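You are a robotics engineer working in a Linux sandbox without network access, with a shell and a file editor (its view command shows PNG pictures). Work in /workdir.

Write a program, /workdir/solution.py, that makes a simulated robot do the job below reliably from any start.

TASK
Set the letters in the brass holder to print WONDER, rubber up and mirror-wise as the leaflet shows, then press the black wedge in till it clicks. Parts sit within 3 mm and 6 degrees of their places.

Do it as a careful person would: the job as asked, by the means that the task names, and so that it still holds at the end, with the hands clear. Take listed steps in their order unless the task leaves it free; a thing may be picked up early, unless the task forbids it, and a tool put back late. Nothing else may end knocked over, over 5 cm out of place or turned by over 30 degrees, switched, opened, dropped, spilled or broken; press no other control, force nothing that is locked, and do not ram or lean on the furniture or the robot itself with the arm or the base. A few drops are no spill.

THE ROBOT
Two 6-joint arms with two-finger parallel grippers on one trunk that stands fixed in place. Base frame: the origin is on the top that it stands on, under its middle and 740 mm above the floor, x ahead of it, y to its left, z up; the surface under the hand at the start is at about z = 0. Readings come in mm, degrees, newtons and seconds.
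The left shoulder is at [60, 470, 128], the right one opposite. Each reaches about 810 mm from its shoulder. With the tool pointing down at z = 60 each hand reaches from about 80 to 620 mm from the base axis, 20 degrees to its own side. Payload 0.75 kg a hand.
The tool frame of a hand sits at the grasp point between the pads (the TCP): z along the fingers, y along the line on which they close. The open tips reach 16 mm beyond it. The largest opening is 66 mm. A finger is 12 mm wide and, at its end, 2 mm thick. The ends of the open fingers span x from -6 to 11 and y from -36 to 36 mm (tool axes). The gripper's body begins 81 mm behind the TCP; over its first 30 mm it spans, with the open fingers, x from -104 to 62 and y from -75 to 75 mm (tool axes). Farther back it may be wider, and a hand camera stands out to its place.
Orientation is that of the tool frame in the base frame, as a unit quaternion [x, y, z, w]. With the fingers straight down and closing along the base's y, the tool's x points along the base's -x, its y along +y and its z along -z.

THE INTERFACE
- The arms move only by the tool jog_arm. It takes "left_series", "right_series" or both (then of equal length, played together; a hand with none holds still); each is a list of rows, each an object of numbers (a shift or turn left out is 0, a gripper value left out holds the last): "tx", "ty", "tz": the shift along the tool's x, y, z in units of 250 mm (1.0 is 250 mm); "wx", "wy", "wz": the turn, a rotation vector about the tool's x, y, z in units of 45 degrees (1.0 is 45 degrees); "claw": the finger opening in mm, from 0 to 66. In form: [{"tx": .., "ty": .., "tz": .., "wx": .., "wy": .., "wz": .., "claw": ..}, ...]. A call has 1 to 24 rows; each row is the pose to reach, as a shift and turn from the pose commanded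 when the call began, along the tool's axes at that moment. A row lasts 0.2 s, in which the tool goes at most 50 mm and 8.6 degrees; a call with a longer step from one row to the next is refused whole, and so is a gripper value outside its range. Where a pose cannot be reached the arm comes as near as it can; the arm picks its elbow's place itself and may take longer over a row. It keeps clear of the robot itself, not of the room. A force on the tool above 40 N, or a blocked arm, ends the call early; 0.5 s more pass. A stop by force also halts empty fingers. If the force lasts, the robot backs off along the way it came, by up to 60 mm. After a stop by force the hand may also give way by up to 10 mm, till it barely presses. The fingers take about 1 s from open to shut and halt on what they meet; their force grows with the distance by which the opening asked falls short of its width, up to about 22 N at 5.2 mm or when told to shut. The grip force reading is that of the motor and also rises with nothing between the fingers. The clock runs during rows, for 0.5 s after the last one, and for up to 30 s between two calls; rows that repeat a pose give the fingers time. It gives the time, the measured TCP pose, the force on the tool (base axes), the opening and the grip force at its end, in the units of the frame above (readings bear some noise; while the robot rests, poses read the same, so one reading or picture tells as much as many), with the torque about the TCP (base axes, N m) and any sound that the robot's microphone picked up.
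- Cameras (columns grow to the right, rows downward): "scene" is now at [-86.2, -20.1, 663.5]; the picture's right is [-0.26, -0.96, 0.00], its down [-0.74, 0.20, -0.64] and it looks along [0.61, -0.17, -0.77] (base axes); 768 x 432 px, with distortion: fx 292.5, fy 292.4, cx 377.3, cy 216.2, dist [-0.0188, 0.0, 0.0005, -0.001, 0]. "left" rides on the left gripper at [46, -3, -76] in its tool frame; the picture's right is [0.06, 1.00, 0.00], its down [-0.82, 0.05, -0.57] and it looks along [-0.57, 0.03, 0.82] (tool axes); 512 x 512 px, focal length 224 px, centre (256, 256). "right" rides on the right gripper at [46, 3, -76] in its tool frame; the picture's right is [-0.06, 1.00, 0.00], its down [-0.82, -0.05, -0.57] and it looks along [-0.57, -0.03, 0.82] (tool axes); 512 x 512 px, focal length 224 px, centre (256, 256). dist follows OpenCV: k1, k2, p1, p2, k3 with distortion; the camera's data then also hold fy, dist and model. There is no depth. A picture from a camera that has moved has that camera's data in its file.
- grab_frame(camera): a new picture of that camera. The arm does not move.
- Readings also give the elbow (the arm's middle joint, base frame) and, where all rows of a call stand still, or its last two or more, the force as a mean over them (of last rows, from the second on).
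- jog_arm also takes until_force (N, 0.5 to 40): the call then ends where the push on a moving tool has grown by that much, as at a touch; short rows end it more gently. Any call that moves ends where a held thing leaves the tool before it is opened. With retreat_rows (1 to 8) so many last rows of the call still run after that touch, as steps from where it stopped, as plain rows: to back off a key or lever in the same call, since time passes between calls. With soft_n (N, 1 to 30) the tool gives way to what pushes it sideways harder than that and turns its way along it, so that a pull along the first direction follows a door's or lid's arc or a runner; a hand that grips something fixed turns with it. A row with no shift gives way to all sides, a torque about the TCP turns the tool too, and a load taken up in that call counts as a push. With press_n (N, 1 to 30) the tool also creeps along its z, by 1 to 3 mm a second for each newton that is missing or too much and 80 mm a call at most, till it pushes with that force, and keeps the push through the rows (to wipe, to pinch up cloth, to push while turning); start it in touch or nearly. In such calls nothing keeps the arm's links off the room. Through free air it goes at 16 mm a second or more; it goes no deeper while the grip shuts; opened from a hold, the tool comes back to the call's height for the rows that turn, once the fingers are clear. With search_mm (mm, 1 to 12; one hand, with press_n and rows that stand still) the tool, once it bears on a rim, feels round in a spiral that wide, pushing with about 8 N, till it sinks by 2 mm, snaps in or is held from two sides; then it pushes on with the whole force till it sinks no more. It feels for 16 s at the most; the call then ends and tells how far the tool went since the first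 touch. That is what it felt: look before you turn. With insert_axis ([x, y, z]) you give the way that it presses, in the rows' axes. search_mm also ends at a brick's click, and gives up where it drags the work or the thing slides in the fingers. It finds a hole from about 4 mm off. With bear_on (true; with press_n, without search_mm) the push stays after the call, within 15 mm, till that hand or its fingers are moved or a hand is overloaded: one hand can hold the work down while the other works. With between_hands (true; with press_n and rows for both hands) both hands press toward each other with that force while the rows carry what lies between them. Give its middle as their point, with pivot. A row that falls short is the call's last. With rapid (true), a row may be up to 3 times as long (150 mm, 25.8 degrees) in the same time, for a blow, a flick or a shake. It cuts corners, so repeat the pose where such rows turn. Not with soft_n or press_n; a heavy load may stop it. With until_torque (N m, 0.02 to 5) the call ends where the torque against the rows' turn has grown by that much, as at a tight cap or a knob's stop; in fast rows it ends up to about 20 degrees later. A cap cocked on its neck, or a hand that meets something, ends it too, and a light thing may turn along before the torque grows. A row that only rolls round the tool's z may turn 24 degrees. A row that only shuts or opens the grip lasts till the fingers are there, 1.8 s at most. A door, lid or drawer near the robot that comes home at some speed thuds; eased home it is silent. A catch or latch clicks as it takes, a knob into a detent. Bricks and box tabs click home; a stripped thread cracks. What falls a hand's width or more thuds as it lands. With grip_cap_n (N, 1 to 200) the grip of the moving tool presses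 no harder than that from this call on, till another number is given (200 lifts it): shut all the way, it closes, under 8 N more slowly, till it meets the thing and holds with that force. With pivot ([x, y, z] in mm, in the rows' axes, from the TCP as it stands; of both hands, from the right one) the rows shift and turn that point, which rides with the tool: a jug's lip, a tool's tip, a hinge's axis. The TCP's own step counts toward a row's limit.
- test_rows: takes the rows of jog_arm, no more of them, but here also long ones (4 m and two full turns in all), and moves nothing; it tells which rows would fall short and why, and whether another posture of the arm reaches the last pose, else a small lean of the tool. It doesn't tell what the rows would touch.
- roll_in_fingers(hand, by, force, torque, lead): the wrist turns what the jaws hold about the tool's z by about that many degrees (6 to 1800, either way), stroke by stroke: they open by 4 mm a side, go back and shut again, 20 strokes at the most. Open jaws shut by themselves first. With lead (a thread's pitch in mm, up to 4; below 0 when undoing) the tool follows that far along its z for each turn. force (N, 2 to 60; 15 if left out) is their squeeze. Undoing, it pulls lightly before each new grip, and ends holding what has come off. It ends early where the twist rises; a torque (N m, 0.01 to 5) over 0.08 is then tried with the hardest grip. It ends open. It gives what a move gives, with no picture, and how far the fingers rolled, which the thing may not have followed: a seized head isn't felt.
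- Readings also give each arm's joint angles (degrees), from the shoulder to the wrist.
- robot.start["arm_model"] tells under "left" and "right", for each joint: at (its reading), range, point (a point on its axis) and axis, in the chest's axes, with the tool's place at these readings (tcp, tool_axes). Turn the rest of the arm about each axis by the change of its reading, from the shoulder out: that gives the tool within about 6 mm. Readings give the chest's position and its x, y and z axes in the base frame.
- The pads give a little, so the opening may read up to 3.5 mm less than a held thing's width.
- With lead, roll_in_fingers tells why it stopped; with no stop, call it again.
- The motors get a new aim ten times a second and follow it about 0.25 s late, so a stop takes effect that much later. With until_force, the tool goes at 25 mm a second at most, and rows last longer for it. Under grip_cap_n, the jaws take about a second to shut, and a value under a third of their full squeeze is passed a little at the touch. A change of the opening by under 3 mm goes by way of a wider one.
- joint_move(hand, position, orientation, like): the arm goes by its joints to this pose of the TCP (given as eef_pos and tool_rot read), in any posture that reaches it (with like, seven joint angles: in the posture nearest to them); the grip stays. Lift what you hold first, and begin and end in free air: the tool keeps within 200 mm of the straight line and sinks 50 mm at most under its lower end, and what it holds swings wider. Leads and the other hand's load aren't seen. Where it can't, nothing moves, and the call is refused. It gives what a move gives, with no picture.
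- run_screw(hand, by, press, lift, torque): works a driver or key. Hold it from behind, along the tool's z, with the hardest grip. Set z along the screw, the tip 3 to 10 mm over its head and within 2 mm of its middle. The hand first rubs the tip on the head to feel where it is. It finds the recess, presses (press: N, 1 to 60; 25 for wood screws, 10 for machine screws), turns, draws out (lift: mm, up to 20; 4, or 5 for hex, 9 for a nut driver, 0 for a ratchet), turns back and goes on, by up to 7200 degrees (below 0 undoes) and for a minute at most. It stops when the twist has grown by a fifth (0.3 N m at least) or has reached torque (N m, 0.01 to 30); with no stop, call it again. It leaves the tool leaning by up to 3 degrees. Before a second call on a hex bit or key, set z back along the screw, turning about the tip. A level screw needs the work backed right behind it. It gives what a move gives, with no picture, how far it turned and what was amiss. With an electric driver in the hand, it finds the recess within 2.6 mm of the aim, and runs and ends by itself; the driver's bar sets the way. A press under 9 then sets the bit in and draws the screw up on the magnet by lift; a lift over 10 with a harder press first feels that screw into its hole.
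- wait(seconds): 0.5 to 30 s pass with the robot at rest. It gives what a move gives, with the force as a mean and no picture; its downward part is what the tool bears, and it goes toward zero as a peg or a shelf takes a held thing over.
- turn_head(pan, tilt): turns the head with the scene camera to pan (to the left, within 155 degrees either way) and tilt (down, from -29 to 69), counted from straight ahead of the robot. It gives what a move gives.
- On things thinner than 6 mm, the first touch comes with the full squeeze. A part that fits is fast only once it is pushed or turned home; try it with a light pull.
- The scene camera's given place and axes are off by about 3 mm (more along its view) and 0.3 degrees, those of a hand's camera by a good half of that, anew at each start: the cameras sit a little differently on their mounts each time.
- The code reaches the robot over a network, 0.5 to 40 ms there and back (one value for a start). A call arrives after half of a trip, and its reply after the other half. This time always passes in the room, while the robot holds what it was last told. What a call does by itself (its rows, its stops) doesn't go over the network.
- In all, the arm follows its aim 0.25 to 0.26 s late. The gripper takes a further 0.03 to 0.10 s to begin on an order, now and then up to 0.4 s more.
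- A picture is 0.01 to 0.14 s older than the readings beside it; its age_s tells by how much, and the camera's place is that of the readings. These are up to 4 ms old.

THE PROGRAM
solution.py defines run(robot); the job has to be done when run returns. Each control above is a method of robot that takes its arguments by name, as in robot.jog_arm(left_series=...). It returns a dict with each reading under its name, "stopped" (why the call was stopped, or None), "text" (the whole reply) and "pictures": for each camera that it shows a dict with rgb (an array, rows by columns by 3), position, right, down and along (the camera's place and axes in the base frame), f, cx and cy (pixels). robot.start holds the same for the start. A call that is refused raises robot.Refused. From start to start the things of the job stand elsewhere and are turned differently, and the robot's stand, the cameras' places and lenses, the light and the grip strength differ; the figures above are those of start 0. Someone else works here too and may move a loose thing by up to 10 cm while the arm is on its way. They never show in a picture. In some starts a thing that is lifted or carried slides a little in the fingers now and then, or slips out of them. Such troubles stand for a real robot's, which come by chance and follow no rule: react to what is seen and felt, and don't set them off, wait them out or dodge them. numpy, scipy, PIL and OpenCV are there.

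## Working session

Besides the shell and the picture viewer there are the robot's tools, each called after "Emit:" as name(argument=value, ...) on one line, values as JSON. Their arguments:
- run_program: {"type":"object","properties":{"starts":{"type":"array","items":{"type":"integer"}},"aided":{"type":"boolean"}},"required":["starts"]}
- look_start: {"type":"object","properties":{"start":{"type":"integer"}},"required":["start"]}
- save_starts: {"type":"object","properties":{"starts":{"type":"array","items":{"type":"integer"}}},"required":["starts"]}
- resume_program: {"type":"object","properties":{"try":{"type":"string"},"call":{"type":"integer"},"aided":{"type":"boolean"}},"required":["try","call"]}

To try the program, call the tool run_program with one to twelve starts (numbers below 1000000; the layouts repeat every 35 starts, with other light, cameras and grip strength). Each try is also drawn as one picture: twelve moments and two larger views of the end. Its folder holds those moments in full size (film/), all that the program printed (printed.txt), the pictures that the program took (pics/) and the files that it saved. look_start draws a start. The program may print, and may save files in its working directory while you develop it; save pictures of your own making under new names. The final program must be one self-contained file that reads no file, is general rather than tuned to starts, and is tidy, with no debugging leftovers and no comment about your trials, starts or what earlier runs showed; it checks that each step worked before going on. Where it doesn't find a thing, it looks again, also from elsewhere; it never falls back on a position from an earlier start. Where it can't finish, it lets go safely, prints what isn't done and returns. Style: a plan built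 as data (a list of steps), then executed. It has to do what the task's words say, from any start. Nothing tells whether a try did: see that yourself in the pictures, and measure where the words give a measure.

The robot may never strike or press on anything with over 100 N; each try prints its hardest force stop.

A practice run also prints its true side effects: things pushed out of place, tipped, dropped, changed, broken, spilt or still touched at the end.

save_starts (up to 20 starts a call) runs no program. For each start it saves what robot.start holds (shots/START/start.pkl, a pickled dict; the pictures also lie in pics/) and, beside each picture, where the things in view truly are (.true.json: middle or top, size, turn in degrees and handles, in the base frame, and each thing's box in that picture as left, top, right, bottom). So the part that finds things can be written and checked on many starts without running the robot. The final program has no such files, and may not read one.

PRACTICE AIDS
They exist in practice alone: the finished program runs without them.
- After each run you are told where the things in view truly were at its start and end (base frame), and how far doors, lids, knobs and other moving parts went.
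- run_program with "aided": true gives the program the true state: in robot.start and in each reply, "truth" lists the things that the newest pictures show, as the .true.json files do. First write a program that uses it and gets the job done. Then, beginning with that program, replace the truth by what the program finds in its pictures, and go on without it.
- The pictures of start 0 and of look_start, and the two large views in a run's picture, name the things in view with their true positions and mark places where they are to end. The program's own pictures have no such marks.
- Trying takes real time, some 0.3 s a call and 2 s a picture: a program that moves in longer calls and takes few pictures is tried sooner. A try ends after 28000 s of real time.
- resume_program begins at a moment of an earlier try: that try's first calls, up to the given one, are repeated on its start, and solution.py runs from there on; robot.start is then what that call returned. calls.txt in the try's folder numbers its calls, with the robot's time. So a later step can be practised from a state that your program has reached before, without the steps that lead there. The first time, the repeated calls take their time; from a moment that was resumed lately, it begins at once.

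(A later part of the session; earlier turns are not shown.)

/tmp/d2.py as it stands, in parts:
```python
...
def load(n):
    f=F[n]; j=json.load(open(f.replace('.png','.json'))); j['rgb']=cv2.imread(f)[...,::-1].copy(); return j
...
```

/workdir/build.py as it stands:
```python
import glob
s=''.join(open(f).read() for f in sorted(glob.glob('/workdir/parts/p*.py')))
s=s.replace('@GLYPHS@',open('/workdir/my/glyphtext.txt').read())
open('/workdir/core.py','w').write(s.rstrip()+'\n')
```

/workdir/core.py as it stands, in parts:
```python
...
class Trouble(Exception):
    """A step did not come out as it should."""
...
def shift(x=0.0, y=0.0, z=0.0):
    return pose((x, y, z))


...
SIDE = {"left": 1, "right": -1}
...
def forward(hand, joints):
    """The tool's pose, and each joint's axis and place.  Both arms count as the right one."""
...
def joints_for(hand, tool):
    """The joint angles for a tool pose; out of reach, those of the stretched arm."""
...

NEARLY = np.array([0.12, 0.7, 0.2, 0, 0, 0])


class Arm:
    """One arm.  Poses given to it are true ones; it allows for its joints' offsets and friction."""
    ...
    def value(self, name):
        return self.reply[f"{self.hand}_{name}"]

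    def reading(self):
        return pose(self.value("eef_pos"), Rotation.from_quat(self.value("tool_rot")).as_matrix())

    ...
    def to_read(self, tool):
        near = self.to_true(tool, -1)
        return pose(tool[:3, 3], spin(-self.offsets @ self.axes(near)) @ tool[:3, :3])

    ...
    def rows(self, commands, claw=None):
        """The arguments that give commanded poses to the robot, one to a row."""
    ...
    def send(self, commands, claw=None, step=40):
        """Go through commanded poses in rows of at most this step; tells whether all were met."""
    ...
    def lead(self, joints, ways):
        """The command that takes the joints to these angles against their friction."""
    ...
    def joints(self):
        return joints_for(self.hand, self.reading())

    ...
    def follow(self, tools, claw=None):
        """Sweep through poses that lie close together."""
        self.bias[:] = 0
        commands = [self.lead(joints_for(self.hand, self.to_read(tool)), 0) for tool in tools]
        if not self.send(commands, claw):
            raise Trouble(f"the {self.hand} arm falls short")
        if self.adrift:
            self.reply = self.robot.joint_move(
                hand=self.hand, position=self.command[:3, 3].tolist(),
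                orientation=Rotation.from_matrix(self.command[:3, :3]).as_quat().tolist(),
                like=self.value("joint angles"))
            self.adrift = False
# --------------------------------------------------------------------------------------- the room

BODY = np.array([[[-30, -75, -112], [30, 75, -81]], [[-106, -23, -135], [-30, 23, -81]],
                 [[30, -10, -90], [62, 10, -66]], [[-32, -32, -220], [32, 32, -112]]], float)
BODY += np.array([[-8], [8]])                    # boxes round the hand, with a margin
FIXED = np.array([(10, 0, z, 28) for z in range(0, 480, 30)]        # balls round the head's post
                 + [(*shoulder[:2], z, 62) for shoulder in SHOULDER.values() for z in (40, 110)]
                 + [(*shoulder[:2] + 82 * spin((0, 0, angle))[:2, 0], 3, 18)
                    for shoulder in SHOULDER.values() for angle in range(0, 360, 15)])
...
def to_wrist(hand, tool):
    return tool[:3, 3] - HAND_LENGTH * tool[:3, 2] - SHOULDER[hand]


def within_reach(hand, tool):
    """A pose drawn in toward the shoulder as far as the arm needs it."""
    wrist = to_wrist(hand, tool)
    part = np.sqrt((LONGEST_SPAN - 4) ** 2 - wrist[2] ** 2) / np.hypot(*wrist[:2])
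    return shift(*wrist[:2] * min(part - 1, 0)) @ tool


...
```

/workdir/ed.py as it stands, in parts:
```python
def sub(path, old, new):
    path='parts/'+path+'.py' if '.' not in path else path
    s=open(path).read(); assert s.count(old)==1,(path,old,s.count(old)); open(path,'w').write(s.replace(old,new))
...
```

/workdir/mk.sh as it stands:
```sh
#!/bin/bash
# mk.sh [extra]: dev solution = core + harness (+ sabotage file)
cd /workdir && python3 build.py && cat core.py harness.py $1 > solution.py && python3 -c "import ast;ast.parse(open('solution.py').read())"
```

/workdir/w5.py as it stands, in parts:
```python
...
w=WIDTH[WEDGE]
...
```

```bash
cd /workdir && cat > b1.py <<'E'
import pickle,glob,sys
from core import *
np.set_printoptions(suppress=True,precision=1,linewidth=200)
for s in sorted(int(p.split('/')[1]) for p in glob.glob('shots/*/start.pkl')):
    st=pickle.load(open(f'shots/{s}/start.pkl','rb'))
    print(s,s%35,*(f"{h} {np.array(st[h+'_eef_pos'])} {np.array(st[h+'_joint angles'])}" for h in SIDE))
E
python3 b1.py; python3 - <<'E'
import pickle
st=pickle.load(open('/workdir/shots/201/start.pkl','rb'))
print(st['text'][:1500])
E
ls -d runs/*start26 runs/*start61 runs/*start96 runs/*start131 runs/*start166 2>/dev/null
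```

```text
0 0 left [288.9  -9.2 212.6] [ 64.5  48.6   0.   15.5   0.  116.8  64.2] right [ 395.6 -469.7  205.4] [ 0.1 -3.8  0.  98.8 -0.1 85.8  0.1]
1 1 left [395.7 470.  256.5] [ 0.1 -3.7  0.  88.9 -0.2 95.7 -0.2] right [ 248.1 -375.5  264. ] [ 26.7 -27.2   0.  109.2   0.   98.7  26.6]
2 2 left [396.4 469.9 258.6] [ 0.1 -3.6  0.  88.4 -0.1 96.   0. ] right [ 343.  -427.2  264.6] [  8.5 -13.1   0.   97.3   0.1  96.5   8.4]
3 3 left [395.  469.9 203.1] [ 0.1 -3.8  0.  99.2 -0.2 85.4 -0.2] right [ 314.8 -350.2  321.5] [ 25.2 -11.8   0.   84.9   0.  107.7  25.1]
4 4 left [396.4 470.  262.9] [ 0.2 -3.6  0.  87.5 -0.2 96.8  0.1] right [ 274.7 -359.3  268. ] [ 27.2 -21.3   0.  103.9   0.1  98.2  26.8]
5 5 left [345.1  67.7 213.2] [ 54.6  30.    0.   49.5   0.2 101.5  54.2] right [ 367.4 -197.3  214.5] [41.6 10.7  0.  78.9  0.  91.3 41.3]
6 6 left [395.1 469.7 203. ] [ 0.2 -3.8  0.  99.2 -0.1 85.4  0.2] right [ 290.9 -379.6  338.5] [ 21.4 -17.    0.   86.3   0.  111.4  21.3]
7 7 left [335.1 109.2 214. ] [52.7 19.9  0.  65.5  0.  95.6 52.4] right [ 355.2 -219.5  214.8] [40.4  5.9  0.  85.2 -0.1 89.8 40.1]
8 8 left [395.4 469.2 203.2] [ 0.2 -3.8  0.  99.2  0.  85.4  0.1] right [ 333.6 -389.   310.7] [ 16.6 -11.6   0.   86.8  -0.1 105.5  16.4]
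9 9 left [288.4  -0.5 212.9] [ 64.1  41.6   0.   28.9   0.  110.5  63.8] right [ 292.6 -410.1  321.5] [ 14.5 -19.4   0.   91.9  -0.1 108.3  14.3]
10 10 left [396.8 469.6 277.1] [ 0.1 -3.1  0.  84.3 -0.1 99.7  0.1] right [ 314.7 -420.9  282.5] [ 11.  -17.6   0.   97.9  -0.1 100.4  11.2]
11 11 left [288.    4.2 212.8] [ 63.9  39.1   0.   33.5   0.  108.3  63.6] right [ 366.1 -466.1  252. ] [ 0.7 -9.5  0.  96.1  0.  94.2  0.5]
12 12 left [351.   34.4 212.7] [ 56.3  41.9   0.   28.4   0.  110.7  55.9] right [ 321.6 -266.8  287.2] [ 37.8  -3.8   0.   83.1   0.  101.6  37.6]
13 13 left [344.2  75.8 248.7] [ 54.2  30.6   0.   41.5   0.1 108.9  53.8] right [ 296.5 -191.5  267.7] [49.6  2.2  0.  79.8  0.  98.9 49.3]
14 14 left [396.6 470.  286.7] [  0.   -2.7   0.   82.   -0.1 101.7   0. ] right [ 306.8 -472.5  292.7] [ -0.7 -19.6   0.   97.7   0.1 102.6  -0.7]
15 15 left [339.   97.2 249.9] [ 53.2  24.5   0.   51.4   0.  105.1  52.9] right [ 358.5 -212.3  214.8] [40.8  7.4  0.  83.3  0.  90.3 40.5]
16 16 left [396.4 469.6 276.4] [ 0.1 -3.1  0.  84.4 -0.1 99.6  0.1] right [ 297.6 -462.6  282.1] [  1.9 -21.7   0.  101.5  -0.1 100.8   1.8]
17 17 left [287.7   6.  213.2] [ 63.9  38.6   0.   34.3   0.  108.   63.5] right [ 332.6 -400.2  320. ] [ 14.4 -11.9   0.   85.3  -0.1 107.4  14.3]
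18 18 left [395.8 469.4 203.8] [ 0.1 -3.8  0.  99.1  0.  85.4  0. ] right [ 395.1 -470.6  203.1] [-0.1 -3.8  0.  99.3  0.  85.4 -0.2]
19 19 left [288.3  -3.6 212.6] [ 64.2  43.2   0.   26.    0.2 111.8  64. ] right [ 292.4 -299.4  316.3] [ 36.3 -10.8   0.   84.9   0.  106.6  36.1]
20 20 left [287.9  14.2 212.6] [ 63.4  35.5   0.   40.1   0.  105.5  63.1] right [ 294.  -297.2  320.7] [ 36.4 -10.    0.   83.2   0.  107.6  36.2]
21 21 left [350.3  42.6 212.7] [ 55.8  38.5   0.   34.7   0.  107.9  55.6] right [ 359.8 -334.1  281.5] [ 24.5  -4.5   0.   85.1  -0.1 100.2  24.3]
22 22 left [288.9  -8.7 212.9] [ 64.4  47.9   0.   17.    0.  116.1  64.1] right [ 290.  -301.6  341.1] [ 36.2  -9.8   0.   78.9   0.  111.7  36.1]
23 23 left [339.6  94.2 242.8] [ 53.3  24.7   0.   52.5   0.  103.7  53. ] right [ 291.4 -199.9  291.6] [ 49.4   1.2   0.   76.4   0.  103.3  49.1]
24 24 left [395.9 470.7 231.8] [-0.1 -3.9  0.  93.9  0.  90.9 -0.2] right [ 292.5 -421.1  236.9] [ 12.1 -22.6   0.  111.   -0.2  92.2  11.9]
25 25 left [395.6 469.6 203.5] [ 0.1 -3.8  0.  99.2 -0.1 85.4  0.1] right [ 327.7 -452.3  318.8] [  3.8 -14.5   0.   88.    0.  107.2   3.7]
26 26 left [288.8  -7.3 213. ] [ 64.4  46.2   0.   20.2   0.  114.6  64.1] right [ 327.2 -308.1  273. ] [31.3 -7.9  0.  90.3  0.  98.4 31.1]
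27 27 left [395.2 470.5 203.1] [-0.1 -3.8  0.  99.2  0.1 85.5 -0.2] right [ 290.2 -301.9  334.9] [ 36.2 -10.2   0.   80.6  -0.1 110.4  36.1]
28 28 left [395.8 470.6 203.1] [-0.1 -3.8  0.  99.2  0.  85.3 -0.1] right [ 395.5 -471.2  203.4] [-0.1 -3.8  0.  99.2 -0.1 85.4 -0.1]
29 29 left [340.6  91.5 247.4] [ 53.5  25.8   0.   49.8   0.  105.4  53.2] right [ 336.6 -247.5  260.9] [38.8  0.   0.  83.7  0.  97.1 38.6]
30 30 left [288.   -8.1 212.8] [ 64.5  46.8   0.   19.1   0.  115.1  64.2] right [ 349.1 -436.2  264.7] [  6.7 -12.1   0.   96.3   0.   96.6   6.5]
31 31 left [395.2 469.5 203. ] [ 0.1 -3.8  0.  99.2 -0.1 85.4  0.2] right [ 395.4 -469.7  203.7] [ 0.2 -3.8  0.  99.2 -0.2 85.4  0.2]
32 32 left [395.9 469.7 236.4] [ 0.1 -3.9  0.  93.  -0.1 91.7  0.1] right [ 348.4 -479.5  242.5] [ -2.  -12.9   0.  101.3   0.1  92.4  -2. ]
33 33 left [395.2 470.8 203.5] [ 0.  -3.8  0.  99.2 -0.1 85.4 -0.1] right [ 306.9 -284.7  345.2] [ 37.   -5.    0.   72.9  -0.1 112.9  36.8]
34 34 left [288.5   2.8 212.8] [ 63.9  40.    0.   32.    0.  109.1  63.7] right [ 309.5 -281.2  292.6] [ 37.2  -7.3   0.   85.9  -0.1 102.1  36.9]
201 26 left [288.2 -10.5 212.4] [ 64.6  51.    0.   10.8   0.  119.   64.4] right [ 317.9 -271.7  277.7] [37.6 -5.4  0.  86.8  0.  99.4 37.5]
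clock: 0.0
left_eef_pos: [288.2, -10.5, 212.4]
left_tool_rot: [0.002, 1.0, 0.007, -0.003]
left_force: [0.4, 0.4, -0.9]
left_ft_torque: [0.0, -0.02, -0.04]
left_grip_width: 66.1
left_grasp_force: 0.1
left_joint angles: [64.6, 51.0, 0.0, 10.8, 0.0, 119.0, 64.4]
left_elbow: [176.0, 226.1, 271.0]
right_eef_pos: [317.9, -271.7, 277.7]
right_tool_rot: [-0.001, 1.0, -0.004, -0.005]
right_force: [0.3, -0.9, 0.0]
right_ft_torque: [-0.02, 0.01, 0.01]
right_grip_width: 66.1
right_grasp_force: 0.1
right_joint angles: [37.6, -5.4, 0.0, 86.8, 0.0, 99.4, 37.5]
right_elbow: [85.0, -451.0, 431.9]
chest position: [0.2, -0.2, 128.0]
chest axes: [[1.0, 0.0004, 0.0], [-0.0004, 1.0, 0.0], [0.0, 0.0, 1.0]]
head pan, tilt: [-19.7, 50.6]
runs/022_start26
runs/036_start131
```

```bash
cd /workdir && cat > solution.py <<'E'
def run(robot):
    s=robot.start
    print(s['text'][:900])
E
```

```text
(no output)
```

Emit:
resume_program(try="038_start201", call=1)

```text
start 201: the program ran to its end; ended at 4 s after 0 calls; force stops 0; side effects: none; picture: runs/040_start201/film.png
truly, at the start (base frame, mm): brass letter holder middle [415.0, -166.0, 12.0], turned 2.0 degrees; letter r stamp middle [464.0, -244.0, 16.0], turned 65.0 degrees; letter e stamp middle [173.0, 62.0, 16.0], turned -83.0 degrees; letter d stamp middle [367.0, -95.0, 16.0], turned 74.0 degrees; letter n stamp middle [269.0, -69.0, 16.0], turned -172.0 degrees; letter o stamp middle [204.0, -66.0, 16.0], turned 117.0 degrees; letter w stamp middle [320.0, -231.0, 16.0], turned -180.0 degrees; locking wedge middle [233.0, -233.0, 14.0], turned -52.0 degrees; letter a stamp middle [268.0, -20.0, 16.0], turned -90.0 degrees; letter s stamp middle [338.0, -410.0, 16.0], turned -90.0 degrees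; brass finial middle [413.0, 220.0, 15.0], turned -90.0 degrees; leaflet middle [615.0, -228.0, 133.0], turned -91.0 degrees; brass finial middle [413.0, 270.0, 15.0], turned -90.0 degrees; shrine roof middle [298.0, 320.0, 22.0], turned -90.0 degrees; shrine column middle [423.0, 335.0, 69.0], turned -90.0 degrees; column stand middle [423.0, 365.0, 10.0], turned -90.0 degrees
truly, at the end (base frame, mm): brass letter holder middle [415.0, -166.0, 12.0], turned 2.0 degrees; letter r stamp middle [464.0, -244.0, 16.0], turned 65.0 degrees; letter e stamp middle [173.0, 62.0, 16.0], turned -83.0 degrees; letter d stamp middle [367.0, -95.0, 16.0], turned 74.0 degrees; letter n stamp middle [269.0, -69.0, 16.0], turned -172.0 degrees; letter o stamp middle [204.0, -66.0, 16.0], turned 117.0 degrees; letter w stamp middle [320.0, -231.0, 16.0], turned -180.0 degrees; locking wedge middle [233.0, -233.0, 14.0], turned -52.0 degrees; shrine column middle [423.0, 335.0, 69.0], turned -90.0 degrees; brass finial middle [413.0, 220.0, 15.0], turned -90.0 degrees; brass finial middle [413.0, 270.0, 15.0], turned -90.0 degrees; shrine column middle [423.0, 395.0, 69.0], turned -90.0 degrees; column stand middle [423.0, 365.0, 10.0], turned -90.0 degrees; patina wax tub middle [688.0, 245.0, 21.0], turned -102.0 degrees; indigo paint tub middle [698.0, 175.0, 23.0], turned -72.0 degrees; letter s stamp middle [338.0, -410.0, 16.0], turned -90.0 degrees
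clock: 3.6
left_eef_pos: [502.2, 207.3, 238.2]
left_tool_rot: [-0.002, 1.0, -0.001, -0.011]
left_force: [-3.3, 1.3, -2.9]
left_ft_torque: [0.04, 0.06, -0.01]
left_grip_width: 66.1
left_grasp_force: 0.1
left_joint angles: [30.4, 52.9, 0.0, 1.1, 1.0, 127.1, 31.2]
left_elbow: [297.0, 331.1, 260.8]
right_eef_pos: [317.8, -271.8, 277.6]
right_tool_rot: [-0.001, 1.0, -0.004, -0.005]
right_force: [0.8, -0.9, 0.4]
right_ft_torque: [-0.06, 0.08, -0.01]
right_grip_width: 66.1
right_grasp_force: 0.0
right_joint angles: [37.6, -5.4, 0.0, 86.8, 0.0, 99.4, 37.5]
right_elbow: [85.0, -451.0, 431.9]
left joints allow a turn about the tool's z of: [0.0, 0.0]
chest position: [0.2, -0.2, 128.0]
chest axes: [[1.0, 0.0, 0.0], [0.0, 1.0, 0.0], [0.0, 0.0, 1.0]]
head pan, tilt: [-19.7, 50.6]
stops so far: 1
stopped in row 12 (left hand): the arm was blocked; the commanded pose is now the measured one
```

```bash
cd /workdir && cp -r parts my/parts_ctx13a && cat ed.py && python3 - <<'E'
from ed import *
sub('p3','''        commands = [self.lead(joints_for(self.hand, self.to_read(tool)), 0) for tool in tools]
        if not self.send(commands, claw):
            raise Trouble(f"the {self.hand} arm falls short")
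        if self.adrift:
            self.reply = self.robot.joint_move(
                hand=self.hand, position=self.command[:3, 3].tolist(),
                orientation=Rotation.from_matrix(self.command[:3, :3]).as_quat().tolist(),
                like=self.value("joint angles"))
            self.adrift = False
''','''        commands = [self.lead(joints_for(self.hand, self.to_read(tool)), 0) for tool in tools]
        if self.value("joint angles")[3] < STRAIGHT:
            self.jump(commands[0])
        if not self.send(commands, claw):
            raise Trouble(f"the {self.hand} arm falls short")
        if self.adrift:
            self.jump(self.command)

    def jump(self, command):
        """Go by the joints to a commanded pose close by, with the elbow up."""
        like = np.array(self.value("joint angles"))
        like[[1, 3]] = joints_for(self.hand, command)[[1, 2]]
        self.reply = self.robot.joint_move(
            hand=self.hand, position=command[:3, 3].tolist(), like=like.tolist(),
            orientation=Rotation.from_matrix(command[:3, :3]).as_quat().tolist())
        self.command, self.adrift = command, False
''')
sub('p3','''NEARLY = np.array([0.12, 0.7, 0.2, 0, 0, 0])
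''','''NEARLY = np.array([0.12, 0.7, 0.2, 0, 0, 0])     # how far off a joint may be and count as there
STRAIGHT = 21.0                                  # an elbow bent less may fold the wrong way in rows
''')
E
cat > sab_stop.py <<'E'

def sabotage(R):
    global PLAN
    PLAN=PLAN[:1]
    j=Arm.jump
    def jump(s,c):
        a=s.value('joint angles'); j(s,c); print('jump',s.hand,a,s.value('joint angles'),s.value('eef_pos'),s.reply['stopped'])
    Arm.jump=jump
E
./mk.sh sab_stop.py
```

```text
def sub(path, old, new):
    path='parts/'+path+'.py' if '.' not in path else path
    s=open(path).read(); assert s.count(old)==1,(path,old,s.count(old)); open(path,'w').write(s.replace(old,new))
def cut(path, start, end, new):
    path='parts/'+path+'.py' if '.' not in path else path
    s=open(path).read(); assert s.count(start)==1,(start,s.count(start)); a=s.index(start); b=s.index(end,a+1) if end else len(s)
    open(path,'w').write(s[:a]+new+s[b:])
```

Emit:
save_starts(starts=[700,722,726,730,735,757,761,765,770,792,796,800,805,827,831,835])

```text
shots/700: start.pkl, pics/000_scene.true.json, pics/000_right.true.json, pics/000_left.true.json
shots/722: start.pkl, pics/000_scene.true.json, pics/000_right.true.json, pics/000_left.true.json
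shots/726: start.pkl, pics/000_scene.true.json, pics/000_right.true.json, pics/000_left.true.json
shots/730: start.pkl, pics/000_scene.true.json, pics/000_right.true.json, pics/000_left.true.json
shots/735: start.pkl, pics/000_scene.true.json, pics/000_right.true.json, pics/000_left.true.json
shots/757: start.pkl, pics/000_scene.true.json, pics/000_right.true.json, pics/000_left.true.json
shots/761: start.pkl, pics/000_scene.true.json, pics/000_right.true.json, pics/000_left.true.json
shots/765: start.pkl, pics/000_scene.true.json, pics/000_right.true.json, pics/000_left.true.json
shots/770: start.pkl, pics/000_scene.true.json, pics/000_right.true.json, pics/000_left.true.json
shots/792: start.pkl, pics/000_scene.true.json, pics/000_right.true.json, pics/000_left.true.json
shots/796: start.pkl, pics/000_scene.true.json, pics/000_right.true.json, pics/000_left.true.json
shots/800: start.pkl, pics/000_scene.true.json, pics/000_right.true.json, pics/000_left.true.json
shots/805: start.pkl, pics/000_scene.true.json, pics/000_right.true.json, pics/000_left.true.json
shots/827: start.pkl, pics/000_scene.true.json, pics/000_right.true.json, pics/000_left.true.json
shots/831: start.pkl, pics/000_scene.true.json, pics/000_right.true.json, pics/000_left.true.json
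shots/835: start.pkl, pics/000_scene.true.json, pics/000_right.true.json, pics/000_left.true.json
```

```bash
cd /workdir && python3 b1.py | tail -16
```

```text
700 0 left [288.8  -2.5 213. ] [ 64.2  42.9   0.   26.6   0.  111.6  63.9] right [ 395.7 -469.6  206.2] [ 0.1 -3.8  0.  98.7 -0.1 85.9  0.1]
722 22 left [288.9  -8.5 213.2] [ 64.4  47.6   0.   17.5   0.  115.9  64.2] right [ 363.2 -463.9  298.7] [  1.2  -8.8   0.   86.3  -0.1 103.3   1. ]
726 26 left [287.9  16.6 212.8] [ 63.3  34.7   0.   41.5   0.  104.8  63.1] right [ 418.4 -347.6  215.1] [18.9  4.3  0.  87.2 -0.1 89.4 18.7]
730 30 left [287.9  10.2 212.7] [ 63.6  37.1   0.   37.3   0.  106.7  63.3] right [ 325.  -359.2  325.8] [ 22.6 -10.6   0.   82.8   0.1 108.4  22.6]
735 0 left [395.8 469.8 203.4] [ 0.1 -3.8  0.  99.2 -0.1 85.4 -0.2] right [ 395.6 -469.7  203.9] [ 0.2 -3.8  0.  99.1 -0.2 85.4  0.2]
757 22 left [395.4 470.  203.3] [ 0.1 -3.8  0.  99.2 -0.1 85.4 -0.2] right [ 298.  -396.   327.8] [ 17.3 -17.4   0.   88.9   0.  109.2  17.2]
761 26 left [350.1  42.7 213.2] [ 55.9  38.4   0.   34.8   0.  107.8  55.6] right [ 326.5 -260.8  276.8] [38.1 -2.7  0.  83.9  0.  99.7 38. ]
765 30 left [287.7  14.7 212.8] [ 63.4  35.3   0.   40.4   0.  105.4  63.1] right [ 347.6 -391.9  285.8] [ 15.1 -10.3   0.   90.4   0.1 100.7  15. ]
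770 0 left [395.5 470.1 203.6] [ 0.  -3.8  0.  99.2  0.  85.4 -0.3] right [ 395.3 -470.   203.7] [ 0.1 -3.8  0.  99.1 -0.1 85.5  0.1]
792 22 left [288.6   2.1 213.2] [ 64.   40.3   0.   31.4   0.  109.3  63.7] right [ 292.1 -299.4  340.5] [ 36.3  -9.3   0.   78.5   0.  111.6  36.1]
796 26 left [288.3   9.6 213.2] [ 63.6  37.2   0.   37.    0.  106.8  63.4] right [ 381.4 -429.8  300.8] [  7.2  -4.8   0.   81.6  -0.1 104.    7. ]
800 30 left [287.9  12.9 213. ] [ 63.5  35.9   0.   39.3   0.  105.8  63.2] right [ 293.5 -365.2  300.1] [ 24.1 -17.6   0.   94.6   0.1 103.8  24. ]
805 0 left [395.6 469.8 203.7] [ 0.  -3.8  0.  99.2  0.  85.4 -0.3] right [ 395.6 -469.7  203.6] [ 0.1 -3.8  0.  99.1 -0.1 85.5  0.1]
827 22 left [396.8 470.  272.6] [ 0.1 -3.3  0.  85.4 -0.1 98.7 -0.2] right [ 310.  -393.2  279.4] [ 17.1 -17.3   0.   98.3   0.   99.7  17. ]
831 26 left [349.7  45.6 213. ] [ 55.7  37.1   0.   37.1   0.  106.7  55.4] right [ 326.8 -259.8  239.9] [38.2 -3.2  0.  91.5  0.  92.5 38. ]
835 30 left [288.    6.7 212.5] [ 63.8  38.3   0.   35.    0.  107.7  63.6] right [ 371.2 -433.5  314. ] [  6.6  -6.1   0.   80.4   0.  106.5   6.5]
```

Emit:
run_program(starts=[201,722,700])

```text
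start 201: the program ran to its end; ended at 22 s after 14 calls; force stops 0; side effects: none; picture: runs/042_start201/film.png
truly, at the start (base frame, mm): brass letter holder middle [415.0, -166.0, 12.0], turned 2.0 degrees; letter r stamp middle [464.0, -244.0, 16.0], turned 65.0 degrees; letter e stamp middle [173.0, 62.0, 16.0], turned -83.0 degrees; letter d stamp middle [367.0, -95.0, 16.0], turned 74.0 degrees; letter n stamp middle [269.0, -69.0, 16.0], turned -172.0 degrees; letter o stamp middle [204.0, -66.0, 16.0], turned 117.0 degrees; letter w stamp middle [320.0, -231.0, 16.0], turned -180.0 degrees; locking wedge middle [233.0, -233.0, 14.0], turned -52.0 degrees; letter a stamp middle [268.0, -20.0, 16.0], turned -90.0 degrees; letter s stamp middle [338.0, -410.0, 16.0], turned -90.0 degrees; brass finial middle [413.0, 220.0, 15.0], turned -90.0 degrees; leaflet middle [615.0, -228.0, 133.0], turned -91.0 degrees; brass finial middle [413.0, 270.0, 15.0], turned -90.0 degrees; shrine roof middle [298.0, 320.0, 22.0], turned -90.0 degrees; shrine column middle [423.0, 335.0, 69.0], turned -90.0 degrees; column stand middle [423.0, 365.0, 10.0], turned -90.0 degrees
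truly, at the end (base frame, mm): brass letter holder middle [415.0, -166.0, 12.0], turned 2.0 degrees; letter r stamp middle [464.0, -244.0, 16.0], turned 65.0 degrees; letter e stamp middle [173.0, 62.0, 16.0], turned -83.0 degrees; letter d stamp middle [367.0, -95.0, 16.0], turned 74.0 degrees; letter n stamp middle [269.0, -69.0, 16.0], turned -172.0 degrees; letter o stamp middle [204.0, -66.0, 16.0], turned 117.0 degrees; letter w stamp middle [320.0, -231.0, 16.0], turned -180.0 degrees; locking wedge middle [233.0, -233.0, 14.0], turned -52.0 degrees; shrine column middle [423.0, 395.0, 69.0], turned -90.0 degrees; shrine column middle [423.0, 335.0, 69.0], turned -90.0 degrees; leaflet middle [615.0, -228.0, 133.0], turned -91.0 degrees; letter a stamp middle [268.0, -20.0, 16.0], turned -90.0 degrees; shrine plinth middle [318.0, 545.0, 10.0], turned -90.0 degrees; column stand middle [423.0, 365.0, 10.0], turned -90.0 degrees; leaflet middle [626.0, 545.0, 133.0], turned -90.0 degrees; shrine roof middle [298.0, 320.0, 22.0], turned -90.0 degrees
jump left [64.6, 51.0, 0.0, 10.8, 0.0, 119.0, 64.4] [64.6, 54.5, 0.0, 1.9, 0.0, 125.9, 64.3] [283.2, -0.3, 220.6] None
Trying to find the holder and the wedge's place in it: stopped in row 12 (left hand): the arm was blocked; the commanded pose is now the measured one.
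jump left [32.0, 53.9, 0.0, 1.1, -0.4, 127.1, 32.0] [31.9, 52.6, 0.0, 2.0, -0.4, 126.6, 32.0] [497.3, 198.5, 237.5] None
Trying to find the holder and the wedge's place in it: stopped in row 13 (left hand): the arm was blocked; the commanded pose is now the measured one.
jump left [3.4, 50.9, 0.0, 1.1, -0.4, 127.1, 3.3] [3.4, 48.9, 0.0, 3.1, -0.4, 126.7, 3.3] [565.4, 441.6, 265.2] None
jump right [-0.3, -5.5, 0.0, 94.5, 0.4, 90.0, -0.2] [-0.1, -5.1, 0.0, 94.7, 0.1, 89.9, 0.0] [394.8, -470.6, 234.6] None
WONDER is set and the wedge has clicked.
calls 14 clock 22.0 cpu 1

start 722: the program ran to its end; ended at 14 s after 11 calls; force stops 0; side effects: none; picture: runs/042_start722/film.png
truly, at the start (base frame, mm): brass letter holder middle [327.0, -219.0, 12.0], turned -131.0 degrees; letter r stamp middle [385.0, -371.0, 16.0], turned -71.0 degrees; letter e stamp middle [268.0, 22.0, 16.0], turned -124.0 degrees; letter d stamp middle [454.0, -76.0, 16.0], turned -147.0 degrees; letter n stamp middle [423.0, -245.0, 16.0], turned 122.0 degrees; letter o stamp middle [268.0, -567.0, 16.0], turned 58.0 degrees; letter w stamp middle [179.0, -139.0, 16.0], turned 156.0 degrees; locking wedge middle [450.0, -318.0, 14.0], turned 127.0 degrees; letter a stamp middle [268.0, -70.0, 16.0], turned -90.0 degrees; letter s stamp middle [338.0, -460.0, 16.0], turned -90.0 degrees; brass finial middle [413.0, 170.0, 15.0], turned -90.0 degrees; brass finial middle [413.0, 220.0, 15.0], turned -90.0 degrees; shrine roof middle [298.0, 270.0, 22.0], turned -90.0 degrees; shrine column middle [423.0, 285.0, 69.0], turned -90.0 degrees; leaflet middle [589.0, -205.0, 133.0], turned -91.0 degrees; shrine column middle [423.0, 345.0, 69.0], turned -90.0 degrees
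truly, at the end (base frame, mm): brass letter holder middle [327.0, -219.0, 12.0], turned -131.0 degrees; letter r stamp middle [385.0, -371.0, 16.0], turned -71.0 degrees; letter e stamp middle [268.0, 22.0, 16.0], turned -124.0 degrees; letter d stamp middle [454.0, -76.0, 16.0], turned -147.0 degrees; letter n stamp middle [423.0, -245.0, 16.0], turned 122.0 degrees; letter o stamp middle [268.0, -567.0, 16.0], turned 58.0 degrees; letter w stamp middle [179.0, -139.0, 16.0], turned 156.0 degrees; locking wedge middle [450.0, -318.0, 14.0], turned 127.0 degrees; shrine column middle [423.0, 345.0, 69.0], turned -90.0 degrees; letter a stamp middle [268.0, -70.0, 16.0], turned -90.0 degrees; shrine plinth middle [318.0, 495.0, 10.0], turned -90.0 degrees; leaflet middle [589.0, -205.0, 133.0], turned -91.0 degrees; shrine column middle [423.0, 285.0, 69.0], turned -90.0 degrees; leaflet middle [627.0, 495.0, 133.0], turned -90.0 degrees; column stand middle [423.0, 315.0, 10.0], turned -90.0 degrees; letter s stamp middle [338.0, -460.0, 16.0], turned -90.0 degrees
jump left [64.4, 47.6, 0.0, 17.5, 0.0, 115.9, 64.2] [64.4, 37.8, 0.0, 37.2, 0.1, 106.8, 64.3] [281.6, 5.8, 207.1] None
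jump right [0.3, -5.4, 0.0, 94.0, 0.0, 90.0, 0.1] [0.2, -5.3, 0.0, 94.9, 0.0, 89.6, 0.0] [394.4, -468.9, 234.7] None
WONDER is set and the wedge has clicked.
calls 11 clock 13.7 cpu 1

start 700: the program ran to its end; ended at 12 s after 10 calls; force stops 0; side effects: none; picture: runs/042_start700/film.png
truly, at the start (base frame, mm): brass letter holder middle [235.0, -272.0, 12.0], turned 178.0 degrees; letter r stamp middle [136.0, -375.0, 16.0], turned -94.0 degrees; letter e stamp middle [486.0, -43.0, 16.0], turned -175.0 degrees; letter d stamp middle [317.0, -208.0, 16.0], turned 33.0 degrees; letter n stamp middle [350.0, -257.0, 16.0], turned 27.0 degrees; letter o stamp middle [288.0, -494.0, 16.0], turned -105.0 degrees; letter w stamp middle [234.0, -133.0, 16.0], turned 35.0 degrees; locking wedge middle [280.0, -387.0, 14.0], turned -150.0 degrees; letter a stamp middle [268.0, -20.0, 16.0], turned -90.0 degrees; letter s stamp middle [338.0, -410.0, 16.0], turned -90.0 degrees; brass finial middle [413.0, 220.0, 15.0], turned -90.0 degrees; plum paint tub middle [678.0, -495.0, 23.0], turned -105.0 degrees; brass finial middle [413.0, 270.0, 15.0], turned -90.0 degrees; leaflet middle [631.0, -218.0, 133.0], turned -89.0 degrees; shrine roof middle [298.0, 320.0, 22.0], turned -90.0 degrees; shrine column middle [423.0, 335.0, 69.0], turned -90.0 degrees
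truly, at the end (base frame, mm): brass letter holder middle [235.0, -272.0, 12.0], turned 178.0 degrees; letter r stamp middle [136.0, -375.0, 16.0], turned -94.0 degrees; letter e stamp middle [486.0, -43.0, 16.0], turned -175.0 degrees; letter d stamp middle [317.0, -208.0, 16.0], turned 33.0 degrees; letter n stamp middle [350.0, -257.0, 16.0], turned 27.0 degrees; letter o stamp middle [288.0, -494.0, 16.0], turned -105.0 degrees; letter w stamp middle [234.0, -133.0, 16.0], turned 35.0 degrees; locking wedge middle [280.0, -387.0, 14.0], turned -150.0 degrees; shrine column middle [423.0, 395.0, 69.0], turned -90.0 degrees; shrine column middle [423.0, 335.0, 69.0], turned -90.0 degrees; letter s stamp middle [338.0, -410.0, 16.0], turned -90.0 degrees; shrine plinth middle [318.0, 545.0, 10.0], turned -90.0 degrees; column stand middle [423.0, 365.0, 10.0], turned -90.0 degrees; letter a stamp middle [268.0, -20.0, 16.0], turned -90.0 degrees; leaflet middle [627.0, 545.0, 133.0], turned -90.0 degrees; shrine roof middle [298.0, 320.0, 22.0], turned -90.0 degrees
jump left [-0.8, -4.6, 0.0, 94.9, 1.2, 89.7, -0.7] [-0.2, -4.6, 0.0, 94.9, 0.2, 89.7, -0.2] [395.2, 470.5, 230.6] None
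jump right [49.6, -9.2, 0.0, 117.8, -0.7, 71.4, -12.7] [49.8, -9.3, 0.0, 118.2, -0.5, 71.3, -12.9] [250.4, -247.0, 136.6] None
WONDER is set and the wedge has clicked.
calls 10 clock 12.1 cpu 1
```

```bash
cd /workdir && cat > x1.py <<'E'

def run(robot):
    np.set_printoptions(suppress=True, precision=1, linewidth=200)
    arm=Arm(robot,'left',[])
    t=arm.reading(); w=to_wrist('left',t)
    g=shift(*(-70*w[:2]/np.hypot(*w[:2])),15)@t
    print(g[:3,3],joints_for('left',g))
    print(robot.test_rows(**arm.rows([g]))['text'])
    arm.jump(g)
    print(arm.reply['text'])
E
cat core.py x1.py > solution.py
```

```text
(no output)
```

Emit:
run_program(starts=[201], aided=true)

```text
start 201: the program ran to its end; ended at 2 s after 2 calls; force stops 0; side effects: none; picture: runs/043_start201/film.png
truly, at the start (base frame, mm): brass letter holder middle [415.0, -166.0, 12.0], turned 2.0 degrees; letter r stamp middle [464.0, -244.0, 16.0], turned 65.0 degrees; letter e stamp middle [173.0, 62.0, 16.0], turned -83.0 degrees; letter d stamp middle [367.0, -95.0, 16.0], turned 74.0 degrees; letter n stamp middle [269.0, -69.0, 16.0], turned -172.0 degrees; letter o stamp middle [204.0, -66.0, 16.0], turned 117.0 degrees; letter w stamp middle [320.0, -231.0, 16.0], turned -180.0 degrees; locking wedge middle [233.0, -233.0, 14.0], turned -52.0 degrees; letter a stamp middle [268.0, -20.0, 16.0], turned -90.0 degrees; letter s stamp middle [338.0, -410.0, 16.0], turned -90.0 degrees; brass finial middle [413.0, 220.0, 15.0], turned -90.0 degrees; leaflet middle [615.0, -228.0, 133.0], turned -91.0 degrees; brass finial middle [413.0, 270.0, 15.0], turned -90.0 degrees; shrine roof middle [298.0, 320.0, 22.0], turned -90.0 degrees; shrine column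 middle [423.0, 335.0, 69.0], turned -90.0 degrees; column stand middle [423.0, 365.0, 10.0], turned -90.0 degrees
truly, at the end (base frame, mm): brass letter holder middle [415.0, -166.0, 12.0], turned 2.0 degrees; letter r stamp middle [464.0, -244.0, 16.0], turned 65.0 degrees; letter e stamp middle [173.0, 62.0, 16.0], turned -83.0 degrees; letter d stamp middle [367.0, -95.0, 16.0], turned 74.0 degrees; letter n stamp middle [269.0, -69.0, 16.0], turned -172.0 degrees; letter o stamp middle [204.0, -66.0, 16.0], turned 117.0 degrees; letter w stamp middle [320.0, -231.0, 16.0], turned -180.0 degrees; locking wedge middle [233.0, -233.0, 14.0], turned -52.0 degrees; letter a stamp middle [268.0, -20.0, 16.0], turned -90.0 degrees; letter s stamp middle [338.0, -410.0, 16.0], turned -90.0 degrees; brass finial middle [413.0, 220.0, 15.0], turned -90.0 degrees; leaflet middle [615.0, -228.0, 133.0], turned -91.0 degrees; brass finial middle [413.0, 270.0, 15.0], turned -90.0 degrees; shrine roof middle [298.0, 320.0, 22.0], turned -90.0 degrees; shrine column middle [423.0, 335.0, 69.0], turned -90.0 degrees; shrine column middle [423.0, 395.0, 69.0], turned -90.0 degrees
[258.2  52.7 227.4] [-64.6  22.1  59.5   0.   99.3 -64.4]
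every row is in reach
clock: 1.7
left_eef_pos: [282.7, 0.4, 225.8]
left_tool_rot: [0.002, 1.0, 0.014, -0.006]
left_force: [0.4, -3.1, 0.1]
left_ft_torque: [-0.35, -0.16, -0.02]
left_grip_width: 66.1
left_grasp_force: 0.1
left_joint angles: [64.7, 53.9, 0.0, 1.9, 0.0, 125.9, 64.3]
left_elbow: [179.0, 219.1, 256.8]
right_eef_pos: [317.8, -271.8, 277.6]
right_tool_rot: [-0.001, 1.0, -0.004, -0.005]
right_force: [0.8, -0.9, 0.4]
right_ft_torque: [-0.07, 0.08, -0.01]
right_grip_width: 66.1
right_grasp_force: 0.0
right_joint angles: [37.6, -5.4, 0.0, 86.8, 0.0, 99.4, 37.5]
right_elbow: [85.0, -451.0, 431.9]
chest position: [0.2, -0.2, 128.0]
chest axes: [[1.0, 0.0, 0.0], [0.0, 1.0, 0.0], [0.0, 0.0, 1.0]]
head pan, tilt: [-19.7, 50.6]
```

```bash
cd /workdir && cat > x1.py <<'E'

def run(robot):
    np.set_printoptions(suppress=True, precision=1, linewidth=200)
    arm=Arm(robot,'left',[])
    def show(w): print(w,arm.value('joint angles'),arm.value('eef_pos'),arm.reply['stopped'],arm.reply['clock'],[l for l in arm.reply['text'].splitlines() if ':' not in l or 'reach' in l]); return arm.value('joint angles')[3]>20
    t=arm.reading(); w=to_wrist('left',t)
    g=shift(*(-70*w[:2]/np.hypot(*w[:2])),15)@t
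    j=joints_for('left',g)
    q=Rotation.from_matrix(g[:3,:3]).as_quat().tolist()
    like=[-j[0],j[1],0,j[2],0,j[4],-j[5]]
    try:
        arm.reply=robot.joint_move(hand='left',position=g[:3,3].tolist(),orientation=q,like=[float(x) for x in like])
        if show('full like'): return
    except robot.Refused as e: print('refused',e)
    try:
        arm.reply=robot.joint_move(hand='left',position=g[:3,3].tolist(),orientation=q)
        if show('no like'): return
    except robot.Refused as e: print('refused',e)
    g=shift(*(-200*w[:2]/np.hypot(*w[:2])),15)@t
    j=joints_for('left',g)
    like=[-j[0],j[1],0,j[2],0,j[4],-j[5]]
    try:
        arm.reply=robot.joint_move(hand='left',position=g[:3,3].tolist(),orientation=q,like=[float(x) for x in like])
        if show('far like'): return
    except robot.Refused as e: print('refused',e)
    print(robot.start['arm_model']['left'])
E
cat core.py x1.py > solution.py
```

```text
(no output)
```

Emit:
run_program(starts=[201], aided=true)

```text
start 201: the program ran to its end; ended at 4 s after 3 calls; force stops 0; side effects: none; picture: runs/044_start201/film.png
truly, at the start (base frame, mm): brass letter holder middle [415.0, -166.0, 12.0], turned 2.0 degrees; letter r stamp middle [464.0, -244.0, 16.0], turned 65.0 degrees; letter e stamp middle [173.0, 62.0, 16.0], turned -83.0 degrees; letter d stamp middle [367.0, -95.0, 16.0], turned 74.0 degrees; letter n stamp middle [269.0, -69.0, 16.0], turned -172.0 degrees; letter o stamp middle [204.0, -66.0, 16.0], turned 117.0 degrees; letter w stamp middle [320.0, -231.0, 16.0], turned -180.0 degrees; locking wedge middle [233.0, -233.0, 14.0], turned -52.0 degrees; letter a stamp middle [268.0, -20.0, 16.0], turned -90.0 degrees; letter s stamp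 middle [338.0, -410.0, 16.0], turned -90.0 degrees; brass finial middle [413.0, 220.0, 15.0], turned -90.0 degrees; leaflet middle [615.0, -228.0, 133.0], turned -91.0 degrees; brass finial middle [413.0, 270.0, 15.0], turned -90.0 degrees; shrine roof middle [298.0, 320.0, 22.0], turned -90.0 degrees; shrine column middle [423.0, 335.0, 69.0], turned -90.0 degrees; column stand middle [423.0, 365.0, 10.0], turned -90.0 degrees
truly, at the end (base frame, mm): brass letter holder middle [415.0, -166.0, 12.0], turned 2.0 degrees; letter r stamp middle [464.0, -244.0, 16.0], turned 65.0 degrees; letter e stamp middle [173.0, 62.0, 16.0], turned -83.0 degrees; letter d stamp middle [367.0, -95.0, 16.0], turned 74.0 degrees; letter n stamp middle [269.0, -69.0, 16.0], turned -172.0 degrees; letter o stamp middle [204.0, -66.0, 16.0], turned 117.0 degrees; letter w stamp middle [320.0, -231.0, 16.0], turned -180.0 degrees; locking wedge middle [233.0, -233.0, 14.0], turned -52.0 degrees; letter a stamp middle [268.0, -20.0, 16.0], turned -90.0 degrees; letter s stamp middle [338.0, -410.0, 16.0], turned -90.0 degrees; brass finial middle [413.0, 220.0, 15.0], turned -90.0 degrees; leaflet middle [615.0, -228.0, 133.0], turned -91.0 degrees; brass finial middle [413.0, 270.0, 15.0], turned -90.0 degrees; shrine roof middle [298.0, 320.0, 22.0], turned -90.0 degrees; shrine column middle [423.0, 335.0, 69.0], turned -90.0 degrees; shrine column middle [423.0, 395.0, 69.0], turned -90.0 degrees
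full like [64.7, 53.9, 0.0, 1.9, 0.0, 125.9, 64.3] [282.7, 0.4, 225.8] None 1.7 []
no like [64.7, 53.9, 0.0, 1.9, 0.0, 125.9, 64.3] [282.7, 0.4, 225.9] None 2.4 []
far like [64.7, 53.9, 0.0, 1.8, 0.0, 125.9, 64.3] [282.7, 0.4, 226.1] None 3.9 []
{'at': [64.62, 51.0, 0.0, 10.85, 0.0, 119.04, 64.35], 'range': [[-175.0, 175.0], [-104.0, 70.0], [0.0, 0.0], [2.0, 178.0], [-175.0, 175.0], [-105.0, 126.0], [-175.0, 175.0]], 'point': [[60.0, 470.0, -48.0], [60.0, 470.0, 0.0], [60.0, 470.0, 0.0], [176.0, 225.5, 142.6], [251.6, 66.2, 236.9], [289.4, -13.5, 284.1], [288.7, -12.0, 179.4]], 'axis': [[0.0, 0.0, -1.0], [0.9035, 0.4286, 0.0], [0.0, 0.0, 0.0], [0.9035, 0.4286, 0.0], [-0.3779, 0.7966, -0.4719], [0.9035, 0.4287, 0.0], [0.0066, -0.014, 0.9999]], 'slides': [False, False, False, False, False, False, False], 'tcp': [288.1, -10.7, 84.4], 'tool_axes': [[-1.0, 0.0038, 0.0059], [0.0039, 0.9999, 0.014], [-0.0058, 0.014, -0.9999]]}
```

```bash
cd /workdir && cat > x1.py <<'E'

def run(robot):
    np.set_printoptions(suppress=True, precision=1, linewidth=200)
    arm=Arm(robot,'left',[])
    def show(w): print(w,arm.value('joint angles'),arm.value('eef_pos'),arm.reply['stopped'],arm.reply['clock'],[l for l in arm.reply['text'].splitlines() if ':' not in l or 'reach' in l]); return arm.value('joint angles')[3]>20
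    show('start')
    def go(j):
        try: print(arm.send([forward('left',j).tool]*2,step=15))
        except Trouble as t: print('T',t)
        show(str(np.array(j)))
    j=arm.joints(); print(j)
    j[4]=138; go(j)
    j=joints_for('left',within_reach('left',forward('left',j).tool)); go(j)
E
cat core.py x1.py > solution.py
```

```text
(no output)
```

Emit:
run_program(starts=[201], aided=true)

```text
start 201: the program ran to its end; ended at 3 s after 2 calls; force stops 0; side effects: none; picture: runs/045_start201/film.png
truly, at the start (base frame, mm): brass letter holder middle [415.0, -166.0, 12.0], turned 2.0 degrees; letter r stamp middle [464.0, -244.0, 16.0], turned 65.0 degrees; letter e stamp middle [173.0, 62.0, 16.0], turned -83.0 degrees; letter d stamp middle [367.0, -95.0, 16.0], turned 74.0 degrees; letter n stamp middle [269.0, -69.0, 16.0], turned -172.0 degrees; letter o stamp middle [204.0, -66.0, 16.0], turned 117.0 degrees; letter w stamp middle [320.0, -231.0, 16.0], turned -180.0 degrees; locking wedge middle [233.0, -233.0, 14.0], turned -52.0 degrees; letter a stamp middle [268.0, -20.0, 16.0], turned -90.0 degrees; letter s stamp middle [338.0, -410.0, 16.0], turned -90.0 degrees; brass finial middle [413.0, 220.0, 15.0], turned -90.0 degrees; leaflet middle [615.0, -228.0, 133.0], turned -91.0 degrees; brass finial middle [413.0, 270.0, 15.0], turned -90.0 degrees; shrine roof middle [298.0, 320.0, 22.0], turned -90.0 degrees; shrine column middle [423.0, 335.0, 69.0], turned -90.0 degrees; column stand middle [423.0, 365.0, 10.0], turned -90.0 degrees
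truly, at the end (base frame, mm): brass letter holder middle [415.0, -166.0, 12.0], turned 2.0 degrees; letter r stamp middle [464.0, -244.0, 16.0], turned 65.0 degrees; letter e stamp middle [173.0, 62.0, 16.0], turned -83.0 degrees; letter d stamp middle [367.0, -95.0, 16.0], turned 74.0 degrees; letter n stamp middle [269.0, -69.0, 16.0], turned -172.0 degrees; letter o stamp middle [204.0, -66.0, 16.0], turned 117.0 degrees; letter w stamp middle [320.0, -231.0, 16.0], turned -180.0 degrees; locking wedge middle [233.0, -233.0, 14.0], turned -52.0 degrees; letter a stamp middle [268.0, -20.0, 16.0], turned -90.0 degrees; brass finial middle [413.0, 220.0, 15.0], turned -90.0 degrees; letter s stamp middle [338.0, -410.0, 16.0], turned -90.0 degrees; brass finial middle [413.0, 270.0, 15.0], turned -90.0 degrees; shrine roof middle [298.0, 320.0, 22.0], turned -90.0 degrees; shrine column middle [423.0, 335.0, 69.0], turned -90.0 degrees; leaflet middle [615.0, -228.0, 133.0], turned -91.0 degrees; shrine column middle [423.0, 395.0, 69.0], turned -90.0 degrees
start [64.6, 51.0, 0.0, 10.8, 0.0, 119.0, 64.4] [288.2, -10.5, 212.4] None 0.0 []
[-64.6  49.8  13.1   0.  117.9 -64.4]
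False
[-64.6  49.8  13.1   0.  138.  -64.4] [64.6, 47.8, 0.0, 18.6, 0.0, 125.2, 64.4] [273.2, 20.8, 210.0] None 1.4 ['left hand out of reach, approached as far as the arm can: row 3 (row 3: joint 5 at its end (1 is at the shoulder); short by 5.0 mm and 2.0 degrees)']
True
[-64.6  37.   37.5   0.  126.5 -64.4] [64.6, 37.5, 0.0, 39.0, 0.0, 125.5, 64.6] [251.3, 66.0, 214.6] None 2.9 []
```

Emit:
resume_program(try="043_start201", call=2, aided=true)

```text
start 201: the program crashed; ended at 2 s after 0 calls; force stops 0; side effects: none; picture: runs/046_start201/film.png
truly, at the start (base frame, mm): brass letter holder middle [415.0, -166.0, 12.0], turned 2.0 degrees; letter r stamp middle [464.0, -244.0, 16.0], turned 65.0 degrees; letter e stamp middle [173.0, 62.0, 16.0], turned -83.0 degrees; letter d stamp middle [367.0, -95.0, 16.0], turned 74.0 degrees; letter n stamp middle [269.0, -69.0, 16.0], turned -172.0 degrees; letter o stamp middle [204.0, -66.0, 16.0], turned 117.0 degrees; letter w stamp middle [320.0, -231.0, 16.0], turned -180.0 degrees; locking wedge middle [233.0, -233.0, 14.0], turned -52.0 degrees; letter a stamp middle [268.0, -20.0, 16.0], turned -90.0 degrees; letter s stamp middle [338.0, -410.0, 16.0], turned -90.0 degrees; brass finial middle [413.0, 220.0, 15.0], turned -90.0 degrees; leaflet middle [615.0, -228.0, 133.0], turned -91.0 degrees; brass finial middle [413.0, 270.0, 15.0], turned -90.0 degrees; shrine roof middle [298.0, 320.0, 22.0], turned -90.0 degrees; shrine column middle [423.0, 335.0, 69.0], turned -90.0 degrees; column stand middle [423.0, 365.0, 10.0], turned -90.0 degrees
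truly, at the end (base frame, mm): brass letter holder middle [415.0, -166.0, 12.0], turned 2.0 degrees; letter r stamp middle [464.0, -244.0, 16.0], turned 65.0 degrees; letter e stamp middle [173.0, 62.0, 16.0], turned -83.0 degrees; letter d stamp middle [367.0, -95.0, 16.0], turned 74.0 degrees; letter n stamp middle [269.0, -69.0, 16.0], turned -172.0 degrees; letter o stamp middle [204.0, -66.0, 16.0], turned 117.0 degrees; letter w stamp middle [320.0, -231.0, 16.0], turned -180.0 degrees; locking wedge middle [233.0, -233.0, 14.0], turned -52.0 degrees; letter a stamp middle [268.0, -20.0, 16.0], turned -90.0 degrees; letter s stamp middle [338.0, -410.0, 16.0], turned -90.0 degrees; brass finial middle [413.0, 220.0, 15.0], turned -90.0 degrees; leaflet middle [615.0, -228.0, 133.0], turned -91.0 degrees; brass finial middle [413.0, 270.0, 15.0], turned -90.0 degrees; shrine roof middle [298.0, 320.0, 22.0], turned -90.0 degrees; shrine column middle [423.0, 335.0, 69.0], turned -90.0 degrees; shrine column middle [423.0, 395.0, 69.0], turned -90.0 degrees
Traceback (most recent call last):
  File "solution.py", line 1928, in run
    arm=Arm(robot,'left',[])
  File "solution.py", line 611, in __init__
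    self.mount = inverse(self.reading()) @ camera_pose(robot.start["pictures"][hand])
                                                       ~~~~~~~~~~~~~~~~~~~~~~~^^^^^^
KeyError: 'left'
```

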